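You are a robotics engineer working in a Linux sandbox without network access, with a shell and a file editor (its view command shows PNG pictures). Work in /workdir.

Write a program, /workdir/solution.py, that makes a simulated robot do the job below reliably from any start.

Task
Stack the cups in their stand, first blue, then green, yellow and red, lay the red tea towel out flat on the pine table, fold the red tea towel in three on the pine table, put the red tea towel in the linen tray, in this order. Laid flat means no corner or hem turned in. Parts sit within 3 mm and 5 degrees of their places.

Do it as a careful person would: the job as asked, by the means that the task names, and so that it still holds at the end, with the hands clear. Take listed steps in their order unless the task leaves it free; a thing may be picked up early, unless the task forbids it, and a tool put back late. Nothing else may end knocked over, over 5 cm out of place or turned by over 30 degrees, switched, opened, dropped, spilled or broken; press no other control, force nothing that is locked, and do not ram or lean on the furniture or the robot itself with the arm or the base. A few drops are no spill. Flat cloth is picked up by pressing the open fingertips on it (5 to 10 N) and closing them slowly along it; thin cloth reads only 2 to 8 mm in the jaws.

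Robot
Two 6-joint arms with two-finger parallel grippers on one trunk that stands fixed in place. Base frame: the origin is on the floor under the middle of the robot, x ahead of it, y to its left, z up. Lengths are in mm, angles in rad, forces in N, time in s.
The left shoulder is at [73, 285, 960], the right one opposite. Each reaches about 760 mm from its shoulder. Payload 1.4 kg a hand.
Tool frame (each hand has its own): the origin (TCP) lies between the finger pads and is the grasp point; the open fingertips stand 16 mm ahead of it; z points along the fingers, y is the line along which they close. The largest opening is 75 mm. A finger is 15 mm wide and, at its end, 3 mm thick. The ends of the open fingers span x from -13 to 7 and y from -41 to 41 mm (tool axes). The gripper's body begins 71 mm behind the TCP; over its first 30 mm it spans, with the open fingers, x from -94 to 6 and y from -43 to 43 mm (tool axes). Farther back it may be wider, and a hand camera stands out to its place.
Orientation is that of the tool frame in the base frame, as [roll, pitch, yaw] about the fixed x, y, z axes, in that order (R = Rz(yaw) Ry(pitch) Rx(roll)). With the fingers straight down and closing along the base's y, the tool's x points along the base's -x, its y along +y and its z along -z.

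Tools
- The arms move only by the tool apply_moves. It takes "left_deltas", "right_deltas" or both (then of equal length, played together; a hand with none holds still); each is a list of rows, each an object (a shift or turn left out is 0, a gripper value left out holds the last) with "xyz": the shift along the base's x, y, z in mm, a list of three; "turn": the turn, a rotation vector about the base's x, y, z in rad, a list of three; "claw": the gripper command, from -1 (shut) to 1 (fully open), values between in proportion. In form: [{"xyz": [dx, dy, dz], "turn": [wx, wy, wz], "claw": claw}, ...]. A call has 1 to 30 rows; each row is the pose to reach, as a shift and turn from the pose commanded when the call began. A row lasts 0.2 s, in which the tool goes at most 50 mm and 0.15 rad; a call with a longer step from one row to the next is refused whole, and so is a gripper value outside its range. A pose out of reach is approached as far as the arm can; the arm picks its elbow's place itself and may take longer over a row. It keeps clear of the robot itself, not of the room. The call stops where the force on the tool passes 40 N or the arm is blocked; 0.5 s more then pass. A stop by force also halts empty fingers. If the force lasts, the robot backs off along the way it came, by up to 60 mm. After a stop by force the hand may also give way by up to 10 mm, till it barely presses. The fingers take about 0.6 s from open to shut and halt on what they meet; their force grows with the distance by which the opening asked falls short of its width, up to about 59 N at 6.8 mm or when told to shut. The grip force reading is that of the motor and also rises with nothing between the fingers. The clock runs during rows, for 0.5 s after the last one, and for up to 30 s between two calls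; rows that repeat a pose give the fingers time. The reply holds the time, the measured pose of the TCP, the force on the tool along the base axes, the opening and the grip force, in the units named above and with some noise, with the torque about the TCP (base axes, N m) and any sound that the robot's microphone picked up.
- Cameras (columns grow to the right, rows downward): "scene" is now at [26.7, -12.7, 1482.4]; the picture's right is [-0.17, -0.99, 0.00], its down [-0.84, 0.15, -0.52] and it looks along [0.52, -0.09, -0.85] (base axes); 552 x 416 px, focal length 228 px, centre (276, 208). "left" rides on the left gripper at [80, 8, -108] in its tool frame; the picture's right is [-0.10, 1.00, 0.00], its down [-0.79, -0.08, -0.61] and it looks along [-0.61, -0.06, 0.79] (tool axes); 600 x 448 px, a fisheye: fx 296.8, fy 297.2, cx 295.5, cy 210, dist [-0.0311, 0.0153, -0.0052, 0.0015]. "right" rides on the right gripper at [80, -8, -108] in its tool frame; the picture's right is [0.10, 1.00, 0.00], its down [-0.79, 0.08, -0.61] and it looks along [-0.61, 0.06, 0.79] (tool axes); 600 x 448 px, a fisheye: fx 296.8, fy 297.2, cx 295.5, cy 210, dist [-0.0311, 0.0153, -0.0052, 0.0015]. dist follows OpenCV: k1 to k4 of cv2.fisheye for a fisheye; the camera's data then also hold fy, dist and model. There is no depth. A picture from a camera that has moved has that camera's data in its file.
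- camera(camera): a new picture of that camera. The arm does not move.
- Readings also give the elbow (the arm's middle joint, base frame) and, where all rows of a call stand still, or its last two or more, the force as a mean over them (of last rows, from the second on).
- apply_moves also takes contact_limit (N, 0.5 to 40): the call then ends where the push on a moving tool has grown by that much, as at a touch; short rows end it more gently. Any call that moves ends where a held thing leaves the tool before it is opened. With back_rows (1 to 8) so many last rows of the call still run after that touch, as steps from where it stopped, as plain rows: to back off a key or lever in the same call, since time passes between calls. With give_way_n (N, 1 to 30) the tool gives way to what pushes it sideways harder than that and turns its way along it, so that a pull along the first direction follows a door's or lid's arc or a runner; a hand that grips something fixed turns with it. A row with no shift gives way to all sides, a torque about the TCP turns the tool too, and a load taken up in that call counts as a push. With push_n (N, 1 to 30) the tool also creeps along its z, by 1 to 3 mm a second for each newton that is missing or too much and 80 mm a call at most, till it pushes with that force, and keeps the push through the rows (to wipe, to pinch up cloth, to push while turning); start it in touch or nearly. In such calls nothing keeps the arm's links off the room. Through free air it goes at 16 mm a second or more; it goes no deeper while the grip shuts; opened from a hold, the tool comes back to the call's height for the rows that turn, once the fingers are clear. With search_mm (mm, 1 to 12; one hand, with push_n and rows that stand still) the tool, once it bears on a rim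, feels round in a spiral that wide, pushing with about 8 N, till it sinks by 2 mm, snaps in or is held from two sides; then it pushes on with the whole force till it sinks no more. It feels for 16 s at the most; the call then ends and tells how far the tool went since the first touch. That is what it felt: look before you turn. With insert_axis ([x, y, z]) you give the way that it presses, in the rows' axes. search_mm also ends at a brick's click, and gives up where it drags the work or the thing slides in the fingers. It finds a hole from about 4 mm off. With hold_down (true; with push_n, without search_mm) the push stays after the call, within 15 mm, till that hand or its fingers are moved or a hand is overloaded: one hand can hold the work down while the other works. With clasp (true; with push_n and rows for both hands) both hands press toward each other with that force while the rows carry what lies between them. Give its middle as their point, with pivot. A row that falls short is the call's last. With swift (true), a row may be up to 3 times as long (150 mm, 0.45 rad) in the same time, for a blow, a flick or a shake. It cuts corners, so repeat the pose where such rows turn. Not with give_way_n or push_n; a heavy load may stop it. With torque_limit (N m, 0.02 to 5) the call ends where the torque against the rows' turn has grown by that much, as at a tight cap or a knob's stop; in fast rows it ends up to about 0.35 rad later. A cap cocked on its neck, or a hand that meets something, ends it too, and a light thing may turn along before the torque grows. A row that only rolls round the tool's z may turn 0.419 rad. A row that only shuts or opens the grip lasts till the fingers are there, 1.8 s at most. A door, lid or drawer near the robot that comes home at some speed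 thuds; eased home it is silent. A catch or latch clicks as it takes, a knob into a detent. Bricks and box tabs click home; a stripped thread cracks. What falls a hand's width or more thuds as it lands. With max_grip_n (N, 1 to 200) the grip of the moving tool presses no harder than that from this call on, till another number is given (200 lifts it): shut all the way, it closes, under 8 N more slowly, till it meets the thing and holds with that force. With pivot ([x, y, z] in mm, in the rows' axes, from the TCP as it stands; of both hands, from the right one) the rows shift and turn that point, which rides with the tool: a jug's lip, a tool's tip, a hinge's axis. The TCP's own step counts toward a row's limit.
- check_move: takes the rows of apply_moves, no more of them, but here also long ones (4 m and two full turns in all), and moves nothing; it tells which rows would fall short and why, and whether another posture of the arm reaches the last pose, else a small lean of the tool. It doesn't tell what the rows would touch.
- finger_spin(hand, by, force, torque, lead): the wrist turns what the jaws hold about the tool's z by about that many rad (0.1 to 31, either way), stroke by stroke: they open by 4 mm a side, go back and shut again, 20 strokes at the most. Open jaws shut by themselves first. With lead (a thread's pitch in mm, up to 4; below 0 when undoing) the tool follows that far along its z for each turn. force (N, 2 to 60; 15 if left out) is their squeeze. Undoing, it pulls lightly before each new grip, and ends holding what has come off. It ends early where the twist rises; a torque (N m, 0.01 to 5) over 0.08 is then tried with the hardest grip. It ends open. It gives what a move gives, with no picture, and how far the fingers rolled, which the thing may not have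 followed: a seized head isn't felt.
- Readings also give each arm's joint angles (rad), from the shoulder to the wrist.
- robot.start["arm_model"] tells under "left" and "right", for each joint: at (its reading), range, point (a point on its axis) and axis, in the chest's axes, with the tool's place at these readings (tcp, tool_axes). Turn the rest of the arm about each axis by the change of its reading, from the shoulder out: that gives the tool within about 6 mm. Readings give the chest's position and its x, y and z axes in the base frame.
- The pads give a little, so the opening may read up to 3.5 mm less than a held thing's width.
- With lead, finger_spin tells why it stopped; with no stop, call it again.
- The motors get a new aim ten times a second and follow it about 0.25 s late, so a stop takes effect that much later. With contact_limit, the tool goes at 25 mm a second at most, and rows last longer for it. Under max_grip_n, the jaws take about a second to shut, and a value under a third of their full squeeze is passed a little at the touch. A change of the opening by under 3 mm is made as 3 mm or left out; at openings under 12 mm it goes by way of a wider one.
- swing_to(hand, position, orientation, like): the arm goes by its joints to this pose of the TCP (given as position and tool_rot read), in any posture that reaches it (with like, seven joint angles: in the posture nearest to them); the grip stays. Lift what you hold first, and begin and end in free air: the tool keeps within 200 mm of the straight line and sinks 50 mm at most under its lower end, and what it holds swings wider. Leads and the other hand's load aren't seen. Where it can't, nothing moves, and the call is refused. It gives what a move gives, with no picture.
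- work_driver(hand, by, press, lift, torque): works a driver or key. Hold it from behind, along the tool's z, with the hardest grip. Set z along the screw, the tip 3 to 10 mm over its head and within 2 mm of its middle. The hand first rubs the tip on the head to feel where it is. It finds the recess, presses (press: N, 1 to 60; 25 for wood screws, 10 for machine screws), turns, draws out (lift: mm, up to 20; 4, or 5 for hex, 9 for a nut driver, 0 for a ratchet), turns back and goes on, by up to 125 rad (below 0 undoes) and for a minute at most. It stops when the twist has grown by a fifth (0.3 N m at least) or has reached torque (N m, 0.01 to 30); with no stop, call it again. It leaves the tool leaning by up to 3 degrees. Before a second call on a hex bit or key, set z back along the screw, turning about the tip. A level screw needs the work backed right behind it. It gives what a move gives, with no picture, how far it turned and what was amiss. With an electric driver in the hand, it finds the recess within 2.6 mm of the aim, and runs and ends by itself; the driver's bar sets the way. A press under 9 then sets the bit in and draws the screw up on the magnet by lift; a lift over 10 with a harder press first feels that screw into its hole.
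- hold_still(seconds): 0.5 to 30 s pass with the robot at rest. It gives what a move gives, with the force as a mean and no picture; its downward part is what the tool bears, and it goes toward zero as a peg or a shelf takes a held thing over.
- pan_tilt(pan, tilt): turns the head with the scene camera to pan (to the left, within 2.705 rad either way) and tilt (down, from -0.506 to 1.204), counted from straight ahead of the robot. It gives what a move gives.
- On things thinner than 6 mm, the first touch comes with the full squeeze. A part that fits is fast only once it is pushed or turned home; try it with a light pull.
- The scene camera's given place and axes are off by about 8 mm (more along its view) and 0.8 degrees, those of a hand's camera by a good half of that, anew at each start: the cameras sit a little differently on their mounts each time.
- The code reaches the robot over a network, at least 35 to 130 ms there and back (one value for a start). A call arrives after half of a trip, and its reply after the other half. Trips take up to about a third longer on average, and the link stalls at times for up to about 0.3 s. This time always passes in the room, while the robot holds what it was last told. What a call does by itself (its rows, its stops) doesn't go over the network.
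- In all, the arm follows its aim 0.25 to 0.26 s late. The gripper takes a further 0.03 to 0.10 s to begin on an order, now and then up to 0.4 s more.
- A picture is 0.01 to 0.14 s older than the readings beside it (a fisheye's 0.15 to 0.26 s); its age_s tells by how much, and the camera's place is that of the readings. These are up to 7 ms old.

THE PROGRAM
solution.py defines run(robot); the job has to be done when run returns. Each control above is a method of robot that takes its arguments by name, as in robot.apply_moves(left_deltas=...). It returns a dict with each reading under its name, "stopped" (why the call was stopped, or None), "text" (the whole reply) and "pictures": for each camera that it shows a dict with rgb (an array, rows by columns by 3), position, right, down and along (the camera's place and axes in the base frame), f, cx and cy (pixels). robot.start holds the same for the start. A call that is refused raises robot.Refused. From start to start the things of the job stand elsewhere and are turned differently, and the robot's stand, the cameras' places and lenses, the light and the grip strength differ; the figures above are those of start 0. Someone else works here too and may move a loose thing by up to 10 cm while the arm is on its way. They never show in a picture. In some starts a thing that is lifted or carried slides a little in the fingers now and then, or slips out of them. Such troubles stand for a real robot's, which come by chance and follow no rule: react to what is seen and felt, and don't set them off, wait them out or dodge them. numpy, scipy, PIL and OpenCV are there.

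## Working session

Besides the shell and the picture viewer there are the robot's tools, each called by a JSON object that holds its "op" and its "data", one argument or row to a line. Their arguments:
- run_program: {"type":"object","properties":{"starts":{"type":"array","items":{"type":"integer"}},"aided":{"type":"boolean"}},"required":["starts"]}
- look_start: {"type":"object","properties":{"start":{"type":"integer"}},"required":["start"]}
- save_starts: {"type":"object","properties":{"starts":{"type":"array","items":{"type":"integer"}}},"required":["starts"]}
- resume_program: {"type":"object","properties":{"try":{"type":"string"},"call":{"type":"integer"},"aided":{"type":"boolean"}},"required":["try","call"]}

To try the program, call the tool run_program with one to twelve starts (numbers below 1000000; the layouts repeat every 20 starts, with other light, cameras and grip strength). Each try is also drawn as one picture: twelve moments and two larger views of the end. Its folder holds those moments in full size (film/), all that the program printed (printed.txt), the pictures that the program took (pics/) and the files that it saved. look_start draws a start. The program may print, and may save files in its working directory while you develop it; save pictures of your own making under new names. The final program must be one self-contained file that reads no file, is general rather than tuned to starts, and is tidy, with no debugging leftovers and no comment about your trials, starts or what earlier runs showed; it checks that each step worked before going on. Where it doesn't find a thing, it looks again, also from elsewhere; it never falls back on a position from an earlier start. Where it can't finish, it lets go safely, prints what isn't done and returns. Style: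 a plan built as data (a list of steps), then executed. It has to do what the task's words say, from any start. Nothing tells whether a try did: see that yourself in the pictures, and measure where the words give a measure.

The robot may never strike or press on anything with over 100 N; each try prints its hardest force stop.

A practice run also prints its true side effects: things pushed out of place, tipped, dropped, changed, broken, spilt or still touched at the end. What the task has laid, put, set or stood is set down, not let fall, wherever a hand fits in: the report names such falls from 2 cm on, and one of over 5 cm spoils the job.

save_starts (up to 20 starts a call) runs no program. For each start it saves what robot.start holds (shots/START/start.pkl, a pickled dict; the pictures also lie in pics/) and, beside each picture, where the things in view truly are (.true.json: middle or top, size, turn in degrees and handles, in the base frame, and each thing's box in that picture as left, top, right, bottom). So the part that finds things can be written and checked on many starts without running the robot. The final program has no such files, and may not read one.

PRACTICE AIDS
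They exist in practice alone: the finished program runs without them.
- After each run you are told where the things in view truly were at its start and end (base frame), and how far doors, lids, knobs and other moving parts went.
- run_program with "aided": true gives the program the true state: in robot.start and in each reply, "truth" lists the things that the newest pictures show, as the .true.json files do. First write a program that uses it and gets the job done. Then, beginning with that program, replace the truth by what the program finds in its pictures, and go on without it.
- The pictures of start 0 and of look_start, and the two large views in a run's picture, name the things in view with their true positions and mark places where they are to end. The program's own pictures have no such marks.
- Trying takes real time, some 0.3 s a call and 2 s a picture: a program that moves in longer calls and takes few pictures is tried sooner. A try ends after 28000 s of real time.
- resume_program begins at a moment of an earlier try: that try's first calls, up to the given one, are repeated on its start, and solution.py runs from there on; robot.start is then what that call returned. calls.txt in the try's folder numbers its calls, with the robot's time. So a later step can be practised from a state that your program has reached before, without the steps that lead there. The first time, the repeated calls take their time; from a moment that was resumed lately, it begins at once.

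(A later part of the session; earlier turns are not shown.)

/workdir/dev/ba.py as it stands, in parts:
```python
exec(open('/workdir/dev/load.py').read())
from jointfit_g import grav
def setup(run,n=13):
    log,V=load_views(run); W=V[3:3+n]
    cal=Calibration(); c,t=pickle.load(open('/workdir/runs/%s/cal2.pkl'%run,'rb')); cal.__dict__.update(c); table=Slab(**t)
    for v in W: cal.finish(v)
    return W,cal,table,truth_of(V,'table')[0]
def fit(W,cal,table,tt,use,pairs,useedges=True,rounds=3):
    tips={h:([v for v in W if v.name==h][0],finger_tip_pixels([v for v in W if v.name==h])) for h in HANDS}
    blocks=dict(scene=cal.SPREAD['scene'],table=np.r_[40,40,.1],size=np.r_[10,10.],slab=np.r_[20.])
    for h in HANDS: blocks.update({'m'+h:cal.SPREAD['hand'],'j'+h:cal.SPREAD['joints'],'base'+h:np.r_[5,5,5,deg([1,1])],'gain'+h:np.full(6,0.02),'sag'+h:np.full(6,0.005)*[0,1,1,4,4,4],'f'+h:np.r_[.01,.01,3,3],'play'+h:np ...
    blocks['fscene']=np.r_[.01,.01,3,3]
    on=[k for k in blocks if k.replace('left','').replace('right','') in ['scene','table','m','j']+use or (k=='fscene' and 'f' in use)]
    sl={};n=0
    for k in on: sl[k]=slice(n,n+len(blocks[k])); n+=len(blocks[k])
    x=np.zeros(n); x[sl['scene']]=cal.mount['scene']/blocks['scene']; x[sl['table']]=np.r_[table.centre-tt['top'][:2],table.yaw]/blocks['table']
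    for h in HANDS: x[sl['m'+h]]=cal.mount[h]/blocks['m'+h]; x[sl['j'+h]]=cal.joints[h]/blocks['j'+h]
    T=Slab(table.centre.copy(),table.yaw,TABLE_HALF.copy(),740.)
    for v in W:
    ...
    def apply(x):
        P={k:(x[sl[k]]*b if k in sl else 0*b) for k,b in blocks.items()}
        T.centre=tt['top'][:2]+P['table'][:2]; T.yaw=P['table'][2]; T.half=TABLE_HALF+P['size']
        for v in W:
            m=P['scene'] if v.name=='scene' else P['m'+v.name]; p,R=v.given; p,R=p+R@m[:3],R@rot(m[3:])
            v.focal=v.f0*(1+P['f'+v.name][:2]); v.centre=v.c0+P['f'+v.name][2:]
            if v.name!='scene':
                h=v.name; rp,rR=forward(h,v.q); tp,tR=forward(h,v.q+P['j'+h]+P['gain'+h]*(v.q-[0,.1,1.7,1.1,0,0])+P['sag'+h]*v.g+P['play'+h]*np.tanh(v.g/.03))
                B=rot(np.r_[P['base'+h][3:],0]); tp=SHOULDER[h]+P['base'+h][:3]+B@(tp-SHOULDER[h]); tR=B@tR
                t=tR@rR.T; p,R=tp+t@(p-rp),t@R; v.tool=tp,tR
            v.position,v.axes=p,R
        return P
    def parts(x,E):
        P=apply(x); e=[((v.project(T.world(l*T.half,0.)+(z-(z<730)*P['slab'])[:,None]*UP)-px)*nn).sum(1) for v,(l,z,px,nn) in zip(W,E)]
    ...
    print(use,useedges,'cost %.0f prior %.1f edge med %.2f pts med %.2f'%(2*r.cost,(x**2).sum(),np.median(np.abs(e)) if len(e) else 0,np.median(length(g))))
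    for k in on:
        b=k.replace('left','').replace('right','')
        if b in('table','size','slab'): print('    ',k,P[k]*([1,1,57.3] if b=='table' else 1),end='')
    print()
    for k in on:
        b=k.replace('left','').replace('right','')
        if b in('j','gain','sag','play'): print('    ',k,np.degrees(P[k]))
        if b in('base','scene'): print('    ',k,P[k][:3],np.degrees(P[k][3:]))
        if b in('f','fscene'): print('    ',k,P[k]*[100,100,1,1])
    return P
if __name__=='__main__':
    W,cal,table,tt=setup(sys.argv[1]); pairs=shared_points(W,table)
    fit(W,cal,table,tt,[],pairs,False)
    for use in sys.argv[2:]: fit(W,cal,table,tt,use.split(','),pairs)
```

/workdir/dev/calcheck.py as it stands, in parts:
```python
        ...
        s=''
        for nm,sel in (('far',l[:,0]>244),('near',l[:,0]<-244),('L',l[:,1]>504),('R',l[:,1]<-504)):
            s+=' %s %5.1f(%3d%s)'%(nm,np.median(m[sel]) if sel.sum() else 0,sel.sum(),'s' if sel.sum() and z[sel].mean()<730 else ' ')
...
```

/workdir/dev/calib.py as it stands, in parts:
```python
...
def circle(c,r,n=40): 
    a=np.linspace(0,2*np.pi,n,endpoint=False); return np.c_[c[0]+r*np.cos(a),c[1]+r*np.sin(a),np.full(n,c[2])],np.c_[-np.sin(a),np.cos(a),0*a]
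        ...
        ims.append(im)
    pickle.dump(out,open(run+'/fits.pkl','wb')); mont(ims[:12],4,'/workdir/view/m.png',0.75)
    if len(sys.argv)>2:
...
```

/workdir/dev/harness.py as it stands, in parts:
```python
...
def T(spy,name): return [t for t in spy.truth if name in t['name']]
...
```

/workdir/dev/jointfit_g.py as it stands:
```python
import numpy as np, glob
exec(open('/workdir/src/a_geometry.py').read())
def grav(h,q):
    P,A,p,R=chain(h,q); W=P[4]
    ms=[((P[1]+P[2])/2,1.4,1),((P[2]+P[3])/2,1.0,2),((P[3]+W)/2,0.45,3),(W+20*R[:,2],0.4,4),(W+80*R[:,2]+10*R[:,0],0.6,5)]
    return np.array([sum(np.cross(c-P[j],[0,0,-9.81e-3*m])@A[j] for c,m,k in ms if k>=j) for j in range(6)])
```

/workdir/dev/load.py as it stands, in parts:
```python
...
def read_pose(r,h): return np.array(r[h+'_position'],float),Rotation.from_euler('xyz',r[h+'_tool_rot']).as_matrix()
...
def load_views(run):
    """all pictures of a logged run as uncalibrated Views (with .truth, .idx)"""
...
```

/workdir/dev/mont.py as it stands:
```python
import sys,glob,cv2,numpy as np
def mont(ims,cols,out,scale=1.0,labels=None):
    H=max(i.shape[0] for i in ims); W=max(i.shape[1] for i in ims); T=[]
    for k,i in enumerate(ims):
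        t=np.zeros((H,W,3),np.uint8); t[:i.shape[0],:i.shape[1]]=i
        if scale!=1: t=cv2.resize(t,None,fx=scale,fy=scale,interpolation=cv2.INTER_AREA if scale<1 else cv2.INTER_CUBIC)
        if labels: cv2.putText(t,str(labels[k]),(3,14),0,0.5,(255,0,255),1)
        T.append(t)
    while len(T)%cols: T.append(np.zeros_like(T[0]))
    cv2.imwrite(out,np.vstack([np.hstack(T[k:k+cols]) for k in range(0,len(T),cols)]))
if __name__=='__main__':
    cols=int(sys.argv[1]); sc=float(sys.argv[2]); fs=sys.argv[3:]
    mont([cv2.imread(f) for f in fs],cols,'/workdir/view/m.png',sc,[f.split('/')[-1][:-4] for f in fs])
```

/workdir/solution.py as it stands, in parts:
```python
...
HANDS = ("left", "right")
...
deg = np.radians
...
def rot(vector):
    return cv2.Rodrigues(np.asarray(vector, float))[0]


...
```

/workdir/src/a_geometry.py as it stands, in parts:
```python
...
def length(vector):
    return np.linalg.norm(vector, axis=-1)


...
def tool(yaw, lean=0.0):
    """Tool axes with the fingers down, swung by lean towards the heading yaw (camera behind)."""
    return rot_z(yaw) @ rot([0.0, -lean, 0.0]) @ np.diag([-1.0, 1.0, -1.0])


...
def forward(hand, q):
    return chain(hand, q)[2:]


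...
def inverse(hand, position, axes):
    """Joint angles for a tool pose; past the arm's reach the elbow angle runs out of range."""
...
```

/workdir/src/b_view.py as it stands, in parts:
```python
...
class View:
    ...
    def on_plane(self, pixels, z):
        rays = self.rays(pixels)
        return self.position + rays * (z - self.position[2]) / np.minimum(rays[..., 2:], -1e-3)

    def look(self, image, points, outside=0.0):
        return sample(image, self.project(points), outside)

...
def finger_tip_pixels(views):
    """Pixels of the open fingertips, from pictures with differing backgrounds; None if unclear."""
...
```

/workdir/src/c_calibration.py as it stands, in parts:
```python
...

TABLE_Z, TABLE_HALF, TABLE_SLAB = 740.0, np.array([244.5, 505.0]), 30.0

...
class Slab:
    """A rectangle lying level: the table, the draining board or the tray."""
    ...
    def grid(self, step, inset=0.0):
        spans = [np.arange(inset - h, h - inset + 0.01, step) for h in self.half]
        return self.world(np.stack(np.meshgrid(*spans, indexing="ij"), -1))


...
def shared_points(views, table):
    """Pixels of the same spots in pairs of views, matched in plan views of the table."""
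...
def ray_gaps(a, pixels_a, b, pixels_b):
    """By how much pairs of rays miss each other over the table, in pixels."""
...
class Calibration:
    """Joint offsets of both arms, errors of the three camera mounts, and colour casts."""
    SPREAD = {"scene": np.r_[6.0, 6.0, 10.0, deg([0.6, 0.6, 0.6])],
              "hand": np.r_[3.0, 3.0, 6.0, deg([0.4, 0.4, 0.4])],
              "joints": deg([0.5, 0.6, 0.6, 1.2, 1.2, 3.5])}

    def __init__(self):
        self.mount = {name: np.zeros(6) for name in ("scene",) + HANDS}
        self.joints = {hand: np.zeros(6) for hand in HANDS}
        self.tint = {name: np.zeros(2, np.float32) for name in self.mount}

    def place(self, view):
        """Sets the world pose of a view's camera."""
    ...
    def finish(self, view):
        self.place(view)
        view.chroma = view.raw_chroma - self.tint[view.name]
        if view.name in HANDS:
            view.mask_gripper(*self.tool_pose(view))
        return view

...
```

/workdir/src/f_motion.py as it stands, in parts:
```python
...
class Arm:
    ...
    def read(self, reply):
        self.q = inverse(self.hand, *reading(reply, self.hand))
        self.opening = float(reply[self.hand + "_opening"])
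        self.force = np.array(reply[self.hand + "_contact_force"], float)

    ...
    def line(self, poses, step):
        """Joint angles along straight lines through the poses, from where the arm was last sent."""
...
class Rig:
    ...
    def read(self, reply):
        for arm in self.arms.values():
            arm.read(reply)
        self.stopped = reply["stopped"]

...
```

```bash
cd /workdir; cat > /tmp/t5.py <<'EOF'
exec(open('/workdir/dev/ba.py').read().split("if __name__")[0])
W,cal,table,tt=setup('009_start2'); pairs=shared_points(W,table)
G=Slab(table.centre,0.,table.half+50,750.).grid(1.5); ims=[]
for a,pa,b,pb in pairs:
    g=ray_gaps(a,pa,b,pb); print(W.index(a),W.index(b),len(g),'%.1f'%np.median(length(g)),end=' | ')
    if (W.index(a),W.index(b)) in ((1,11),(1,9),(9,12),(0,8)):
        im=(a.look(a.rgb,G)[...,::-1]*.5+b.look(b.rgb,G)[...,::-1]*.5).astype(np.uint8)
        for u,w,e in zip(a.on_plane(pa,750),b.on_plane(pb,750),length(g)):
            f=lambda p:tuple(np.round((p-G[0,0])[[1,0]]/1.5).astype(int)); c=(0,255,0) if e<1 else (0,0,255)
            cv2.line(im,f(u),f(w),c,1); cv2.circle(im,f(u),2,c,-1)
        ims.append(im)
mont(ims,2,'view/m.png',1.1)
EOF
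python3 /tmp/t5.py
```

```text
0 1 18 0.9 | 0 2 22 0.3 | 0 4 63 0.7 | 0 5 14 2.7 | 0 6 48 1.9 | 0 8 75 0.5 | 0 9 15 8.3 | 0 10 57 1.3 | 0 12 47 0.5 | 1 3 21 1.2 | 1 4 14 0.6 | 1 5 56 0.5 | 1 6 6 14.5 | 1 7 26 0.9 | 1 8 13 0.9 | 1 9 68 0.4 | 1 10 8 10.8 | 1 11 79 0.3 | 1 12 26 0.3 | 2 3 4 0.6 | 2 4 37 0.7 | 2 5 8 1.1 | 2 6 25 1.0 | 2 8 16 0.2 | 2 10 16 1.6 | 2 12 18 1.1 | 3 5 33 0.3 | 3 7 13 1.7 | 3 9 15 0.2 | 3 11 15 1.1 | 3 12 14 0.8 | 4 5 11 0.4 | 4 6 32 0.5 | 4 8 35 0.3 | 4 9 8 2.8 | 4 10 24 2.3 | 4 12 22 0.3 | 5 7 20 0.6 | 5 8 6 8.1 | 5 9 31 1.2 | 5 10 5 12.6 | 5 11 19 0.6 | 5 12 11 0.4 | 6 8 28 9.1 | 6 10 32 1.8 | 6 12 13 1.3 | 7 9 25 0.4 | 7 11 34 1.3 | 7 12 22 0.9 | 8 9 22 0.9 | 8 10 26 4.4 | 8 12 57 0.6 | 9 10 4 4.2 | 9 11 16 0.4 | 9 12 50 0.3 | 10 12 17 0.9 | 11 12 21 0.8 | 
```

View /workdir/view/m.png

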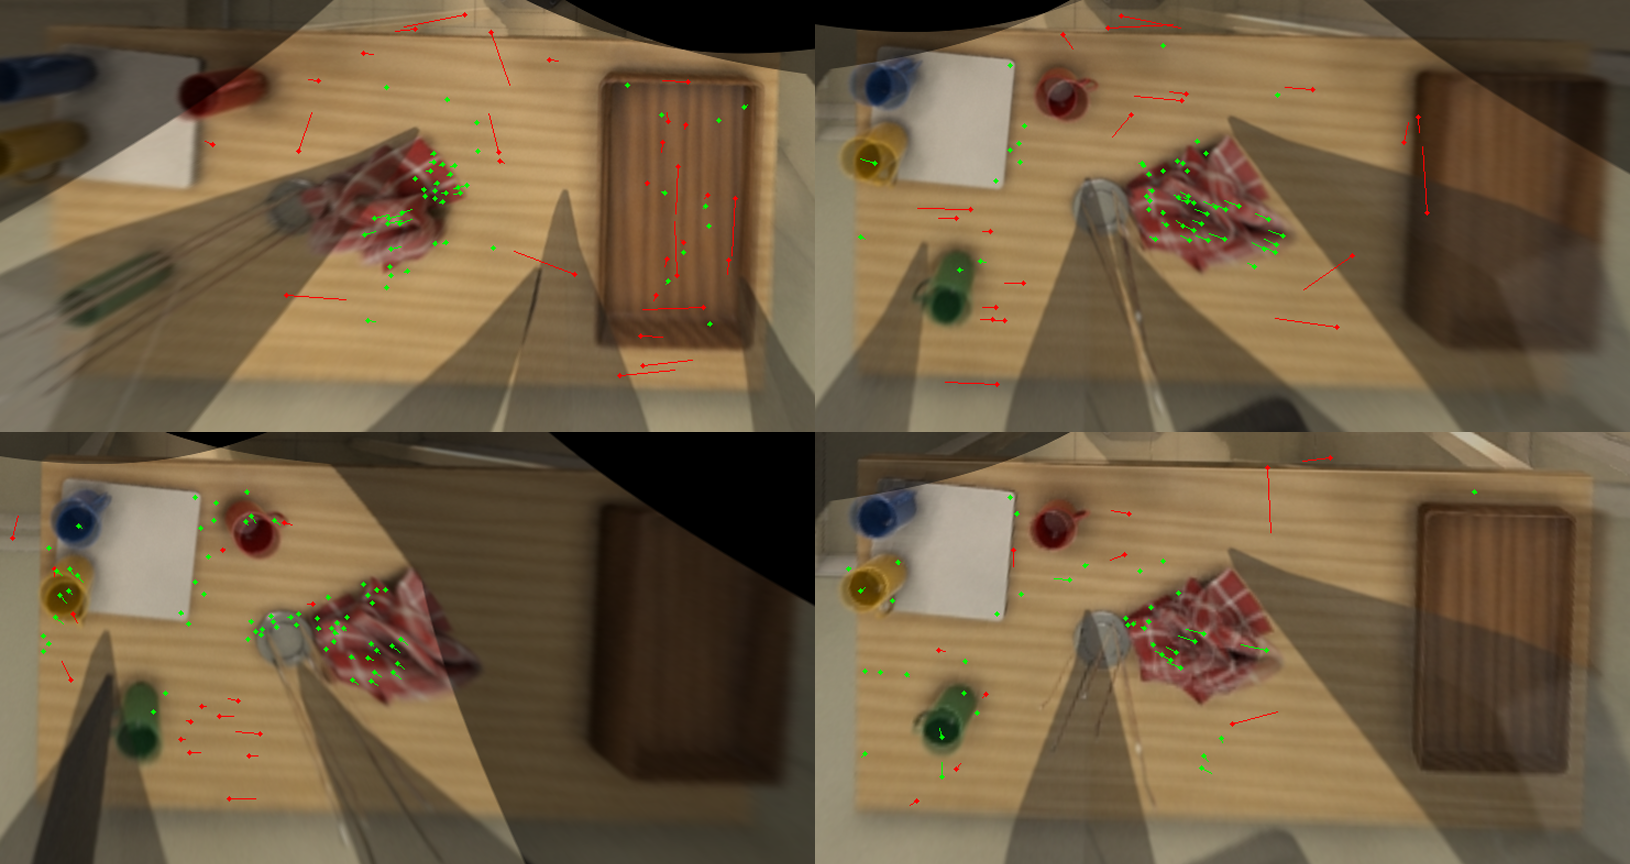

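```bash
cd /workdir; python3 - <<'EOF'
s=open('dev/ba.py').read()
s=s.replace("    tips={h:([v for v in W if v.name==h][0],finger_tip_pixels([v for v in W if v.name==h])) for h in HANDS}\n","    tips=cal.tips\n")
s=s.replace("    for v in W: cal.finish(v)\n","    cal.tips={h:([v for v in W if v.name==h][0],finger_tip_pixels([v for v in W if v.name==h])) for h in HANDS}\n    for v in W: cal.finish(v)\n")
s=s.replace("    fit(W,cal,table,tt,[],pairs,False)\n","    pairs=[(a,pa[k],b,pb[k]) for a,pa,b,pb in pairs for k in [length(ray_gaps(a,pa,b,pb))<3] if k.sum()>2]\n    fit(W,cal,table,tt,[],pairs)\n")
open('dev/ba.py','w').write(s)
EOF
export OMP_NUM_THREADS=1 OPENBLAS_NUM_THREADS=1; A="size,slab size,slab,sag size,slab,base size,slab,gain size,slab,f"; (python3 dev/ba.py 009_start2 $A > /tmp/a2 & python3 dev/ba.py 009_start5 $A > /tmp/a5; wait) 2>&1 | tail -3; cat /tmp/a2; echo; cat /tmp/a5
```

```text
[] True cost 1628 prior 31.6 edge med 0.49 pts med 0.41
     table [-11.31  -9.98  -1.39]
     scene [ 6.58 -4.64  5.42] [-1.25 -0.04  0.96]
     jleft [-1.26  0.25 -0.13 -1.53 -0.87  1.57]
     jright [-0.95 -0.1   0.66  0.92 -0.27 -3.81]
['size', 'slab'] True cost 1490 prior 39.5 edge med 0.29 pts med 0.39
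     table [ -5.45 -11.3   -1.32]     size [5.03 7.25]     slab [-14.28]
     scene [ 4.05 -6.75 -0.13] [-1.03  0.1   0.95]
     jleft [-1.06  0.59 -1.58 -0.51 -0.85  1.6 ]
     jright [-1.15  0.19 -0.76  1.9  -0.32 -3.83]
['size', 'slab', 'sag'] True cost 1374 prior 46.5 edge med 0.30 pts med 0.37
     table [ -5.72 -10.53  -1.24]     size [6.45 7.14]     slab [-17.5]
     scene [ 2.8  -4.54 -0.89] [-0.93  0.12  0.85]
     jleft [-0.97 -0.89  0.27 -0.14 -0.98  1.64]
     sagleft [ 0.    0.08 -0.27  0.52  2.67 -0.02]
     jright [-1.11 -0.97 -0.5   2.43 -0.14 -3.9 ]
     sagright [ 0.    0.06 -0.02  0.31  2.94 -0.01]
['size', 'slab', 'base'] True cost 1425 prior 21.1 edge med 0.28 pts med 0.40
     table [ 0.77 -3.86 -0.45]     size [7.16 6.03]     slab [-10.58]
     scene [2.03 1.22 2.86] [-0.35 -0.26  0.2 ]
     jleft [-0.11  0.65 -0.37 -1.65 -0.8   1.62]
     baseleft [-4.51 -1.38  0.52] [ 0.03 -0.84]
     jright [-0.36  0.27 -0.35  1.53 -0.31 -3.8 ]
     baseright [ 4.84  2.85 -4.13] [-0.15 -0.89]
['size', 'slab', 'gain'] True cost 1340 prior 42.3 edge med 0.31 pts med 0.36
     table [ -5.55 -10.45  -1.28]     size [5.88 6.47]     slab [-18.25]
     scene [ 2.7  -6.08  0.59] [-1.    0.14  0.91]
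     jleft [-1.01 -0.48 -1.11  0.   -0.97  1.69]
     gainleft [-0.19 -0.02 -0.69 -0.6  -0.97 -0.25]
     jright [-1.12 -0.36 -0.75  2.69 -0.05 -3.99]
     gainright [-0.13 -0.47 -0.57 -0.47 -1.96  0.14]
['size', 'slab', 'f'] True cost 1398 prior 44.1 edge med 0.32 pts med 0.39
     table [ -3.01 -11.87  -1.42]     size [6.16 8.71]     slab [-13.94]
     scene [ 1.81 -2.91  2.03] [-0.44  0.08  1.02]
     jleft [-1.07  0.64 -1.79 -0.53 -0.85  1.49]
     fleft [-0.88 -0.88  0.53 -0.18]
     jright [-1.31  0.1  -0.86  1.89 -0.32 -3.71]
     fright [-0.73 -1.08  0.58 -1.12]
     fscene [-0.57  0.17 -0.93 -1.15]

[] True cost 1583 prior 82.5 edge med 0.51 pts med 0.44
     table [-18.12  20.33   2.21]
     scene [  5.07  -7.29 -10.71] [-0.37 -1.23 -1.18]
     jleft [1.53 0.2  1.24 4.43 2.02 2.04]
     jright [ 2.57  0.09  0.55 -1.44 -0.86  1.49]
['size', 'slab'] True cost 1473 prior 85.4 edge med 0.37 pts med 0.44
     table [-11.25  17.75   2.36]     size [4.13 8.02]     slab [-8.62]
     scene [  2.58  -8.14 -15.76] [-0.05 -1.13 -1.29]
     jleft [1.81 0.37 0.03 5.22 2.07 2.17]
     jright [ 2.41  0.45 -1.1  -0.39 -0.88  1.31]
['size', 'slab', 'sag'] True cost 1323 prior 103.3 edge med 0.28 pts med 0.39
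     table [-12.63  15.3    2.05]     size [5.19 7.72]     slab [-11.06]
     scene [  4.18  -5.65 -17.28] [ 0.03 -1.02 -1.01]
     jleft [1.46 0.32 0.77 5.48 1.89 2.3 ]
     sagleft [-0.   -0.01 -0.14  0.11  3.89  0.01]
     jright [ 2.19 -1.92 -0.64 -0.07 -0.85  1.48]
     sagright [ 0.    0.16  0.1   0.03  1.17 -0.04]
['size', 'slab', 'base'] True cost 1332 prior 61.4 edge med 0.26 pts med 0.40
     table [-5.67  7.54  0.68]     size [7.31 9.14]     slab [-6.44]
     scene [  2.89  -2.31 -16.87] [ 0.62 -0.41  0.16]
     jleft [ 0.18  0.39 -0.05  5.33  2.06  2.16]
     baseleft [10.07  1.1  -2.54] [ 0.11 -0.67]
     jright [ 0.74  0.9   0.95 -2.58 -0.98  1.36]
     baseright [-9.14  0.79  6.21] [ 0.14 -1.14]
['size', 'slab', 'gain'] True cost 1234 prior 76.2 edge med 0.27 pts med 0.36
     table [-13.15  13.65   1.72]     size [4.04 7.4 ]     slab [-8.75]
     scene [  6.01 -10.27 -16.83] [-0.26 -0.98 -0.75]
     jleft [ 1.09  0.5  -0.35  5.58  1.93  2.4 ]
     gainleft [-0.55 -1.58 -1.84 -0.75 -0.62 -0.28]
     jright [ 1.8  -1.3   0.18  0.   -0.86  1.45]
     gainright [-0.05  0.61 -0.75 -0.68 -0.54 -0.23]
['size', 'slab', 'f'] True cost 1333 prior 112.4 edge med 0.40 pts med 0.37
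     table [-8.35 17.62  2.35]     size [ 5.78 10.46]     slab [-18.68]
     scene [ 1.42 -1.67 -6.57] [ 0.54 -1.17 -1.26]
     jleft [ 1.9   0.79 -1.06  5.88  2.1   2.14]
     fleft [-0.52 -0.66  0.86  2.5 ]
     jright [ 2.44  0.61 -1.56 -0.28 -0.91  1.58]
     fright [-1.26 -1.33  2.18 -0.35]
     fscene [-1.48 -0.41 -0.42 -0.12]
```

```bash
cd /workdir; sed -i 's/"joints": deg(\[0.5, 0.6, 0.6, 1.2, 1.2, 3.5\])/"joints": deg([1.0, 1.5, 1.5, 2.5, 2.0, 3.0])/; s/"scene": np.r_\[6.0, 6.0, 10.0, deg(\[0.6, 0.6, 0.6\])\]/"scene": np.r_[4.0, 4.0, 8.0, deg([0.45, 0.45, 0.45])]/; s/TABLE_HALF, TABLE_SLAB = 740.0, np.array(\[244.5, 505.0\]), 30.0/TABLE_HALF, TABLE_SLAB = 740.0, np.array([250.0, 512.0]), 18.0/' src/c_calibration.py
sed -i 's/l\[:,0\]>244/l[:,0]>249/; s/l\[:,0\]<-244/l[:,0]<-249/; s/l\[:,1\]>504/l[:,1]>511/; s/l\[:,1\]<-504/l[:,1]<-511/' dev/calcheck.py
export OMP_NUM_THREADS=1 OPENBLAS_NUM_THREADS=1; A="size,slab,sag size,slab,play size,slab,gain size,slab,gain,play,sag"; (python3 dev/ba.py 009_start2 $A > /tmp/a2 & python3 dev/ba.py 009_start5 $A > /tmp/a5; wait;  python3 dev/ba.py 009_start3 $A > /tmp/a3) 2>&1 | tail -3; cat /tmp/a2; echo; cat /tmp/a5; echo; cat /tmp/a3
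```

```text
[] True cost 1479 prior 24.9 edge med 0.28 pts med 0.39
     table [ -4.46 -11.56  -1.36]
     scene [ 3.24 -4.7  -0.14] [-0.88  0.16  0.97]
     jleft [-1.14  0.64 -1.75 -0.43 -0.86  1.58]
     jright [-1.2   0.1  -0.76  1.93 -0.3  -3.83]
['size', 'slab', 'sag'] True cost 1355 prior 34.7 edge med 0.30 pts med 0.38
     table [ -5.28 -10.57  -1.2 ]     size [1.71 0.49]     slab [-8.12]
     scene [ 2.15 -3.35 -1.29] [-0.83  0.15  0.81]
     jleft [-0.95 -1.18  0.69 -0.12 -0.99  1.61]
     sagleft [-0.    0.1  -0.34  0.63  2.64 -0.03]
     jright [-1.09 -1.17 -1.23  2.59 -0.14 -3.91]
     sagright [ 0.    0.07  0.11  0.17  2.91 -0.01]
['size', 'slab', 'play'] True cost 1379 prior 25.4 edge med 0.28 pts med 0.38
     table [ -4.17 -11.24  -1.33]     size [ 0.24 -0.37]     slab [-4.36]
     scene [ 2.16 -4.25  1.54] [-0.82  0.19  0.93]
     jleft [-0.99  0.58 -1.69 -0.   -1.05  1.74]
     playleft [ 0.    0.09 -0.25  0.02  0.36  0.03]
     jright [-1.26  0.11 -0.8   2.25 -0.07 -3.99]
     playright [-0.    0.02 -0.12  0.05  0.34  0.07]
['size', 'slab', 'gain'] True cost 1323 prior 31.8 edge med 0.30 pts med 0.36
     table [ -3.46 -11.51  -1.38]     size [1.89 0.82]     slab [-9.22]
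     scene [ 2.41 -5.51 -0.51] [-0.85  0.22  0.99]
     jleft [-1.11 -0.19 -1.91  0.47 -0.97  1.66]
     gainleft [-0.24 -0.09 -0.68 -0.65 -0.95 -0.29]
     jright [-1.29 -0.36 -1.2   3.09 -0.04 -3.99]
     gainright [-0.09 -0.33 -0.45 -0.47 -1.97  0.12]
['size', 'slab', 'gain', 'play', 'sag'] True cost 1301 prior 32.4 edge med 0.28 pts med 0.36
     table [ -0.89 -11.47  -1.31]     size [2.66 2.63]     slab [-7.08]
     scene [ 2.1  -6.06 -2.18] [-0.77  0.21  0.91]
     jleft [-0.95  0.18 -0.8   0.59 -0.97  1.67]
     gainleft [-0.16  0.63 -0.21  0.23 -0.36 -0.17]
     sagleft [-0.   -0.02 -0.3   1.21  0.36 -0.  ]
     playleft [-0.    0.03 -0.12 -0.07  0.26 -0.01]
     jright [-1.31 -0.06 -1.37  3.31 -0.11 -4.09]
     gainright [-0.11 -0.18 -0.09  0.37 -0.93  0.15]
     sagright [ 0.    0.03 -0.07  0.87  0.73 -0.  ]
     playright [ 0.   -0.01 -0.2  -0.1   0.34 -0.03]

[] True cost 1443 prior 44.7 edge med 0.43 pts med 0.44
     table [-10.87  17.96   2.39]
     scene [  1.45  -4.33 -15.32] [ 0.2  -1.08 -1.31]
     jleft [ 1.75  0.32 -0.15  5.46  2.02  2.09]
     jright [ 2.53  0.37 -1.26 -0.18 -0.85  1.35]
['size', 'slab', 'sag'] True cost 1272 prior 65.5 edge med 0.27 pts med 0.38
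     table [-12.39  15.29   2.07]     size [0.16 0.97]     slab [-1.21]
     scene [  2.5   -4.22 -17.43] [ 0.13 -0.94 -1.03]
     jleft [1.48 0.21 2.02 5.57 1.88 2.29]
     sagleft [-0.   -0.   -0.4   0.46  4.01  0.01]
     jright [ 2.24 -2.14 -1.6   0.04 -0.85  1.47]
     sagright [ 0.    0.17  0.3  -0.19  1.14 -0.04]
['size', 'slab', 'play'] True cost 1222 prior 59.5 edge med 0.28 pts med 0.35
     table [-8.05 15.73  2.34]     size [0.91 2.84]     slab [-0.51]
     scene [  2.31  -6.49 -17.42] [ 0.21 -1.02 -1.26]
     jleft [ 1.92  0.51 -0.82  6.16  1.72  2.38]
     playleft [-0.    0.08 -0.12  0.07  0.39  0.1 ]
     jright [ 2.15  0.55 -1.77  0.97 -0.87  1.15]
     playright [ 0.    0.08 -0.26 -0.13  0.63 -0.27]
['size', 'slab', 'gain'] True cost 1198 prior 43.4 edge med 0.27 pts med 0.36
     table [-12.37  13.5    1.71]     size [-0.65  0.83]     slab [0.08]
     scene [  3.46  -7.37 -16.75] [-0.04 -0.84 -0.75]
     jleft [ 1.09  0.59 -0.75  5.93  1.9   2.38]
     gainleft [-0.53 -1.49 -1.69 -0.72 -0.82 -0.27]
     jright [ 1.81 -1.43  0.15  0.07 -0.85  1.43]
     gainright [-0.03  0.68 -0.69 -0.68 -0.57 -0.24]
['size', 'slab', 'gain', 'play', 'sag'] True cost 1140 prior 49.0 edge med 0.27 pts med 0.32
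     table [-9.63 14.76  2.13]     size [0.04 2.06]     slab [0.42]
     scene [  3.64  -7.64 -17.23] [ 0.06 -1.   -1.1 ]
     jleft [ 1.46  0.2  -0.2   5.36  1.84  2.33]
     gainleft [-0.51 -0.09 -1.14  0.83 -0.28 -0.32]
     sagleft [ 0.   -0.01 -0.03  1.57  0.44  0.  ]
     playleft [-0.    0.03 -0.03 -0.04  0.02  0.01]
     jright [ 2.   -0.43 -0.9   1.05 -0.85  1.28]
     gainright [-0.02 -0.22 -0.21 -0.66  0.06 -0.08]
     sagright [-0.    0.06 -0.09 -0.18  0.12 -0.01]
     playright [-0.   -0.06 -0.13 -0.08  0.53 -0.1 ]

[] True cost 1069 prior 19.2 edge med 0.47 pts med 0.63
     table [ -7.07 -12.74  -1.58]
     scene [ 1.91 -2.65  0.75] [-0.33  0.56  0.73]
     jleft [-1.51 -0.03 -0.48 -0.92  0.61  0.14]
     jright [-0.67 -0.76  0.76  1.74 -3.65 -2.15]
['size', 'slab', 'sag'] True cost 890 prior 38.4 edge med 0.36 pts med 0.46
     table [ -3.1  -10.8   -1.23]     size [2.54 4.01]     slab [-0.7]
     scene [ 0.02 -2.55 -4.09] [-0.12  0.5   0.4 ]
     jleft [-1.03 -1.45  0.13 -0.3   0.59  0.24]
     sagleft [-0.    0.11 -0.1   0.2   3.71 -0.01]
     jright [-0.46 -1.07  0.06  3.17 -3.48 -2.2 ]
     sagright [-0.    0.06 -0.18  0.67  3.92 -0.03]
['size', 'slab', 'play'] True cost 941 prior 17.9 edge med 0.39 pts med 0.52
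     table [-2.75 -9.63 -1.34]     size [1.11 3.5 ]     slab [2.46]
     scene [ 0.72 -4.61 -1.92] [-0.22  0.42  0.52]
     jleft [-0.96  0.38 -1.27  0.06  0.73  0.33]
     playleft [-0.    0.06 -0.18 -0.1   0.33 -0.09]
     jright [-0.72  0.11 -1.04  3.   -3.12 -2.37]
     playright [-0.    0.02 -0.15  0.18  0.36 -0.08]
['size', 'slab', 'gain'] True cost 848 prior 27.9 edge med 0.31 pts med 0.44
     table [-0.02 -8.59 -1.01]     size [2.74 3.65]     slab [-1.31]
     scene [ 0.98 -3.76 -1.73] [-0.03  0.33  0.26]
     jleft [-0.84 -0.37 -1.25  0.3   0.56  0.24]
     gainleft [-0.12  0.91  0.42 -0.14 -1.95 -0.12]
     jright [-0.11  0.61 -2.35  3.96 -3.35 -2.26]
     gainright [-0.54 -0.3   0.05 -0.36 -2.8   0.07]
['size', 'slab', 'gain', 'play', 'sag'] True cost 826 prior 26.3 edge med 0.30 pts med 0.42
     table [-1.06 -8.52 -1.16]     size [2.43 2.7 ]     slab [-1.76]
     scene [ 0.52 -2.7  -0.45] [-0.02  0.36  0.4 ]
     jleft [-1.   -0.02 -0.19  0.42  0.61  0.31]
     gainleft [-0.17  0.5  -0.1  -0.69 -2.33 -0.09]
     sagleft [ 0.   -0.04 -0.21 -0.1   1.21  0.  ]
     playleft [-0.   -0.   -0.03 -0.02 -0.15  0.02]
     jright [-0.05 -0.35 -0.6   3.08 -3.26 -2.15]
     gainright [-0.52  0.35  0.22  0.41 -2.35 -0.09]
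     sagright [-0.    0.05 -0.13  0.9   1.21 -0.  ]
     playright [-0.   -0.05 -0.09  0.09 -0.22 -0.04]
```

```bash
cd /workdir; python3 - <<'EOF'
s=open('dev/ba.py').read()
s=s.replace("'base'+h:np.r_[5,5,5,deg([1,1])]","'base'+h:np.r_[15,15,15,deg([.01,.01])],'tool'+h:np.r_[15,15,15,deg([.01,.01,.01])]")
s=s.replace("P['play'+h]*np.tanh(v.g/.03))","(P['play'+h]+deg(np.r_[0,0,0,.35,.35,0]))*np.tanh(v.g/.03)); tp,tR=tp+tR@P['tool'+h][:3],tR@rot(P['tool'+h][3:])")
s=s.replace("if b in('base','scene')","if b in('base','scene','tool')")
s=s.replace("    return P\n","    print('     tcp err', [(v.tool[0]-forward(v.name,v.q)[0]).round(0).tolist() for v in W[:4]])\n    return P\n")
open('dev/ba.py','w').write(s)
EOF
export OMP_NUM_THREADS=1 OPENBLAS_NUM_THREADS=1; A="size,slab,base size,slab,tool size,slab,base,tool,gain"; (python3 dev/ba.py 009_start2 $A > /tmp/a2 & python3 dev/ba.py 009_start5 $A > /tmp/a5; wait;  python3 dev/ba.py 009_start3 $A > /tmp/a3) 2>&1 | tail -3; cat /tmp/a2; echo; cat /tmp/a5; echo; cat /tmp/a3
```

```text
    return P
           ^
UnboundLocalError: cannot access local variable 'P' where it is not associated with a value
```

```bash
cd /workdir; python3 - <<'EOF'
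s=open('dev/ba.py').read()
s=s.replace("        print('     tcp err', [(v.tool[0]-forward(v.name,v.q)[0]).round(0).tolist() for v in W[:4]])\n    return P\n","        return P\n",1)
open('dev/ba.py','w').write(s)
EOF
grep -n "return P" dev/ba.py
export OMP_NUM_THREADS=1 OPENBLAS_NUM_THREADS=1; A="size,slab,base size,slab,tool size,slab,base,tool,gain"; (python3 dev/ba.py 009_start2 $A > /tmp/a2 & python3 dev/ba.py 009_start5 $A > /tmp/a5; wait;  python3 dev/ba.py 009_start3 $A > /tmp/a3) 2>&1 | tail -3; cat /tmp/a2; echo; cat /tmp/a5; echo; cat /tmp/a3
```

```text
33:        return P
55:    return P
[] True cost 1766 prior 27.9 edge med 0.45 pts med 0.56
     table [  1.31 -11.91  -1.27]
     scene [ 2.16 -7.15  6.35] [-0.74  0.19  0.83]
     jleft [-0.8   1.07 -2.69 -0.22 -1.54  1.72]
     jright [-1.4   0.84 -2.01  2.11  0.36 -4.33]
     tcp err [[11.0, -5.0, 9.0], [-3.0, -8.0, 5.0], [11.0, -9.0, 11.0], [0.0, -12.0, 2.0]]
['size', 'slab', 'base'] True cost 1522 prior 36.9 edge med 0.44 pts med 0.44
     table [-13.96  -1.82  -0.42]     size [ 0.05 -4.02]     slab [-13.31]
     scene [ 0.22 -1.28  2.56] [-1.13 -0.26  0.13]
     jleft [-0.04  0.36  2.92 -4.91 -1.56  1.61]
     baseleft [-14.56   2.21  24.23] [ 0. -0.]
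     jright [-0.3  -0.2   3.64 -2.18  0.46 -3.9 ]
     baseright [-3.47  1.13 21.9 ] [-0.01 -0.  ]
     tcp err [[-6.0, 0.0, 11.0], [-10.0, -1.0, 6.0], [-11.0, -1.0, 13.0], [-13.0, -3.0, 3.0]]
['size', 'slab', 'tool'] True cost 1644 prior 28.4 edge med 0.47 pts med 0.50
     table [ -8.18 -12.76  -1.45]     size [-5.35 -8.52]     slab [1.98]
     scene [ 3.13 -2.26 15.26] [-0.9   0.21  1.01]
     jleft [-1.17  0.82 -1.16 -1.29 -1.62  1.73]
     toolleft [ 1.41 -0.74  0.3 ] [-0. -0.  0.]
     jright [-1.18  0.34 -0.36  1.23  0.35 -4.  ]
     toolright [ 3.12 -0.07  1.92] [ 0. -0. -0.]
     tcp err [[9.0, -8.0, 2.0], [-8.0, -7.0, -3.0], [7.0, -13.0, 4.0], [-5.0, -11.0, -7.0]]
['size', 'slab', 'base', 'tool', 'gain'] True cost 1374 prior 29.6 edge med 0.36 pts med 0.39
     table [-9.9  -1.96 -0.38]     size [ 1.36 -0.08]     slab [-8.86]
     scene [ 0.27 -1.68 -2.15] [-0.97 -0.26  0.13]
     jleft [-0.15  0.58  0.35 -2.88 -1.37  1.68]
     baseleft [-13.72   5.23  20.83] [ 0. -0.]
     toolleft [ 2.13 -1.56  5.86] [-0.  0.  0.]
     gainleft [-0.25  2.08  1.71  0.12  1.1  -0.27]
     jright [-0.24 -0.18  0.61  0.45  0.22 -4.02]
     baseright [-1.   -1.14 14.68] [-0.01 -0.  ]
     toolright [4.27 1.3  5.32] [ 0.  0. -0.]
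     gainright [ 0.03  1.13  0.58 -0.2   1.16  0.07]
     tcp err [[-6.0, 1.0, 12.0], [-10.0, -3.0, 7.0], [-5.0, -0.0, 14.0], [-7.0, -4.0, 2.0]]

[] True cost 1680 prior 47.7 edge med 0.49 pts med 0.56
     table [-5.63 19.07  2.67]
     scene [-0.8  -4.58 -8.5 ] [ 0.43 -1.08 -1.44]
     jleft [ 2.28  0.76 -1.48  6.24  1.27  2.44]
     jright [ 2.27  0.56 -2.13  0.06 -0.01  0.67]
     tcp err [[-24.0, 12.0, 3.0], [8.0, 9.0, 8.0], [-17.0, 21.0, -11.0], [7.0, 17.0, 10.0]]
['size', 'slab', 'base'] True cost 1444 prior 54.0 edge med 0.48 pts med 0.42
     table [-18.29  10.5    0.58]     size [-0.25 -0.83]     slab [-8.38]
     scene [  0.94  -3.53 -15.08] [-0.01 -0.4   0.26]
     jleft [-0.01  0.37  0.16  5.04  1.17  2.31]
     baseleft [3.72 7.95 5.01] [ 0. -0.]
     jright [ 0.45  0.25  6.09 -7.44 -0.07  1.09]
     baseright [-15.69   3.8   38.39] [-0. -0.]
     tcp err [[-20.0, 10.0, 2.0], [-10.0, 5.0, 11.0], [-16.0, 13.0, -11.0], [-18.0, 8.0, 13.0]]
['size', 'slab', 'tool'] True cost 1560 prior 44.0 edge med 0.47 pts med 0.51
     table [-13.2   20.38   2.54]     size [-4.54 -8.25]     slab [-0.9]
     scene [ 1.48 -0.05  0.04] [ 0.31 -1.17 -1.34]
     jleft [ 1.99  0.57 -0.2   5.31  1.23  2.57]
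     toolleft [ 0.79 -1.23  3.36] [-0. -0.  0.]
     jright [ 2.6   0.33 -0.89 -0.7  -0.04  1.24]
     toolright [ 3.42 -1.54  3.26] [ 0. -0.  0.]
     tcp err [[-25.0, 9.0, -5.0], [4.0, 9.0, -1.0], [-18.0, 18.0, -19.0], [5.0, 18.0, 0.0]]
['size', 'slab', 'base', 'tool', 'gain'] True cost 1173 prior 30.3 edge med 0.29 pts med 0.34
     table [-20.11   9.76   0.54]     size [-2.62 -4.71]     slab [-6.]
     scene [ 0.81 -2.4  -9.53] [-0.08 -0.34  0.27]
     jleft [-0.1  -0.26  1.26  4.45  1.25  2.61]
     baseleft [4.26 5.29 5.11] [ 0. -0.]
     toolleft [-2.12 -2.28  2.72] [-0. -0.  0.]
     gainleft [-0.37  1.24  0.39 -0.03  0.2  -0.27]
     jright [ 0.66 -0.41  1.08 -2.12 -0.51  1.3 ]
     baseright [-12.63   4.77  18.99] [-0. -0.]
     toolright [ 5.51  1.21 11.02] [0. 0. 0.]
     gainright [-0.06  2.14  0.82 -0.53  2.01 -0.21]
     tcp err [[-19.0, 5.0, -2.0], [-12.0, 8.0, 6.0], [-16.0, 8.0, -14.0], [-9.0, 10.0, 7.0]]

[] True cost 1190 prior 20.1 edge med 0.52 pts med 0.76
     table [ -2.95 -11.76  -1.19]
     scene [ 4.47 -4.86  5.45] [-0.22  0.35  0.44]
     jleft [-0.94 -0.18 -0.84 -0.66  0.02  0.34]
     jright [-0.6   0.81 -2.29  3.45 -2.79 -2.41]
     tcp err [[5.0, -3.0, 5.0], [-8.0, -12.0, 7.0], [4.0, -6.0, 8.0], [-4.0, -14.0, 1.0]]
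['size', 'slab', 'base'] True cost 1067 prior 31.3 edge med 0.51 pts med 0.59
     table [-12.96  -2.58  -0.64]     size [ 0.54 -1.34]     slab [-8.96]
     scene [ 0.51 -1.09  1.56] [-0.44  0.02 -0.06]
     jleft [-0.47 -0.01  4.42 -5.85 -0.04  0.11]
     baseleft [-11.19   4.16  28.29] [ 0. -0.]
     jright [ 0.12  0.34  0.32  1.43 -2.75 -2.35]
     baseright [-2.96  3.39 10.49] [-0. -0.]
     tcp err [[-5.0, 3.0, 9.0], [-12.0, -5.0, 8.0], [-12.0, 1.0, 12.0], [-10.0, -6.0, 2.0]]
['size', 'slab', 'tool'] True cost 1127 prior 24.7 edge med 0.46 pts med 0.69
     table [ -3.96 -16.1   -1.51]     size [-2.7  -4.58]     slab [6.84]
     scene [ 4.38 -2.55 10.15] [-0.19  0.58  0.72]
     jleft [-1.36  1.06 -2.09 -0.53 -0.03  0.42]
     toolleft [ 4.23 -1.34  2.74] [-0.  0.  0.]
     jright [-0.96  0.8  -1.63  2.81 -2.83 -2.6 ]
     toolright [ 2.16  2.47 -0.34] [ 0.  0. -0.]
     tcp err [[7.0, -5.0, 2.0], [-11.0, -11.0, 4.0], [9.0, -11.0, 3.0], [-6.0, -15.0, -3.0]]
['size', 'slab', 'base', 'tool', 'gain'] True cost 913 prior 33.0 edge med 0.37 pts med 0.48
     table [-6.79 -3.61 -0.62]     size [ 0.91 -0.72]     slab [-2.21]
     scene [ 0.36 -0.41  2.62] [-0.15  0.07 -0.04]
     jleft [-0.36  0.11  1.68 -3.28  0.08  0.5 ]
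     baseleft [-7.34  3.77 24.  ] [ 0. -0.]
     toolleft [ 1.75 -3.13  8.83] [-0.  0.  0.]
     gainleft [-0.16  2.73  2.47  0.34 -0.3  -0.09]
     jright [ 0.24  0.56 -0.52  1.83 -2.79 -2.51]
     baseright [-1.4   1.73  5.16] [-0. -0.]
     toolright [ 0.27  2.66 -1.94] [ 0.  0. -0.]
     gainright [-0.5   1.84  1.17  0.31  0.03  0.03]
     tcp err [[-3.0, 1.0, 8.0], [-11.0, -4.0, 8.0], [-1.0, -1.0, 10.0], [-9.0, -4.0, 1.0]]
```

```bash
cd /workdir; sed -n 28,32p dev/ba.py; python3 - <<'EOF'
exec(open('/workdir/dev/ba.py').read().split("if __name__")[0])
W,cal,table,tt=setup('009_start2')
for v in W[:12]: print(v.name,v.q,grav(v.name,v.q))
log,V=load_views('009_start2')
for v in V[3:15:3]: print(v.q,v.last[v.name+'_joint angles'])
EOF
```

```text
            if v.name!='scene':
                h=v.name; rp,rR=forward(h,v.q); tp,tR=forward(h,v.q+P['j'+h]+P['gain'+h]*(v.q-[0,.1,1.7,1.1,0,0])+P['sag'+h]*v.g+(P['play'+h]+deg(np.r_[0,0,0,.35,.35,0]))*np.tanh(v.g/.03)); tp,tR=tp+tR@P['tool'+h][:3],tR@rot(P['tool'+h][3:])
                B=rot(np.r_[P['base'+h][3:],0]); tp=SHOULDER[h]+P['base'+h][:3]+B@(tp-SHOULDER[h]); tR=B@tR
                t=tR@rR.T; p,R=tp+t@(p-rp),t@R; v.tool=tp,tR
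            v.position,v.axes=p,R
left [ 0.12 -0.19  1.9   1.16 -0.03  0.11] [ 0.    3.6   5.12  0.32  0.01 -0.  ]
right [-0.13 -0.19  1.91  1.16  0.03 -0.12] [ 0.    3.59  5.12  0.32 -0.01  0.  ]
left [-0.   -0.03  2.01  0.33  0.    0.  ] [ 0.    5.55  5.77  1.02 -0.   -0.  ]
right [-0.   -0.03  2.    0.34  0.   -0.  ] [ 0.    5.58  5.79  1.02 -0.    0.  ]
left [-0.08  0.13  1.7   1.09 -0.27  0.84] [0.   6.13 5.11 0.29 0.1  0.  ]
right [ 0.09  0.12  1.71  1.09  0.27 -0.84] [ 0.    6.08  5.11  0.29 -0.1  -0.  ]
left [ 0.25  0.12  1.71  1.12  0.15 -0.6 ] [ 0.    6.04  5.06  0.24 -0.05 -0.  ]
right [-0.25  0.12  1.71  1.11 -0.15  0.61] [0.   6.04 5.07 0.24 0.05 0.  ]
left [-0.49  0.17  1.66  1.3   0.   -0.13] [ 0.    6.18  4.78 -0.05  0.   -0.  ]
right [ 0.47  0.18  1.65  1.3  -0.    0.12] [ 0.    6.25  4.77 -0.05 -0.01  0.  ]
left [ 0.68 -0.15  1.93  1.13 -0.02  0.06] [0.   3.88 5.09 0.26 0.   0.  ]
right [-0.66 -0.15  1.96  1.12  0.01 -0.04] [ 0.    3.82  5.08  0.25 -0.    0.  ]
[ 0.12 -0.19  1.9   1.16 -0.03  0.11] [-0.12, -0.187, 0.0, 1.901, 1.164, 1.541, -0.113]
[-0.   -0.03  2.    0.34  0.   -0.  ] [0.0, -0.026, 0.0, 1.997, 0.339, 1.571, -0.003]
[ 0.25  0.12  1.71  1.12  0.15 -0.6 ] [-0.255, 0.12, 0.0, 1.707, 1.115, 1.721, 0.602]
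[ 0.47  0.18  1.65  1.3  -0.    0.12] [0.469, 0.182, 0.0, 1.649, 1.306, 1.573, 0.119]
```

```bash
cd /workdir; cat > /tmp/t6.py <<'EOF'
exec(open('/workdir/dev/load.py').read())
log,V=load_views('009_start2')
cal=Calibration(); cal.__dict__.update(pickle.load(open('runs/009_start2/cal2.pkl','rb'))[0])
ims=[]
for v,plane,off in ((V[-3],'xz',12),(V[-2],'yz',-10),(V[-4],'xz',45)):
    cal.finish(v); q=inverse('right',*read_pose(v.last,'right')); p,R=forward('right',q+cal.joints['right'])
    camt=R.T@(v.position-p); print(camt)
    a,b=np.meshgrid(np.arange(-130,130,.4),np.arange(-260,40,.4)); 
    if plane=='xz': P=np.dstack([a,0*a+off*np.sign(camt[1]),b])
    else: P=np.dstack([0*a+off,a,b])
    im=(255*(v.look(v.rgb,p+P@R.T)[...,::-1]/255.)**0.55).astype(np.uint8).copy()
    for k in range(-120,121,20):
        x=int((k+130)/.4); cv2.line(im,(x,0),(x,749),(0,200,255) if k==0 else (140,140,90),1); cv2.putText(im,str(k),(x-12,12),0,.35,(0,0,255))
    for k in range(-240,40,20):
        y=int((k+260)/.4); cv2.line(im,(0,y),(649,y),(0,200,255) if k==0 else (140,140,90),1); cv2.putText(im,str(k),(0,y),0,.35,(0,0,255))
    ims.append(im)
mont(ims,3,'view/m.png')
EOF
python3 /tmp/t6.py
```

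```text
[ -47.25  341.56 -127.06]
[-344.23    2.53 -139.21]
[ -39.28  342.   -130.63]
```

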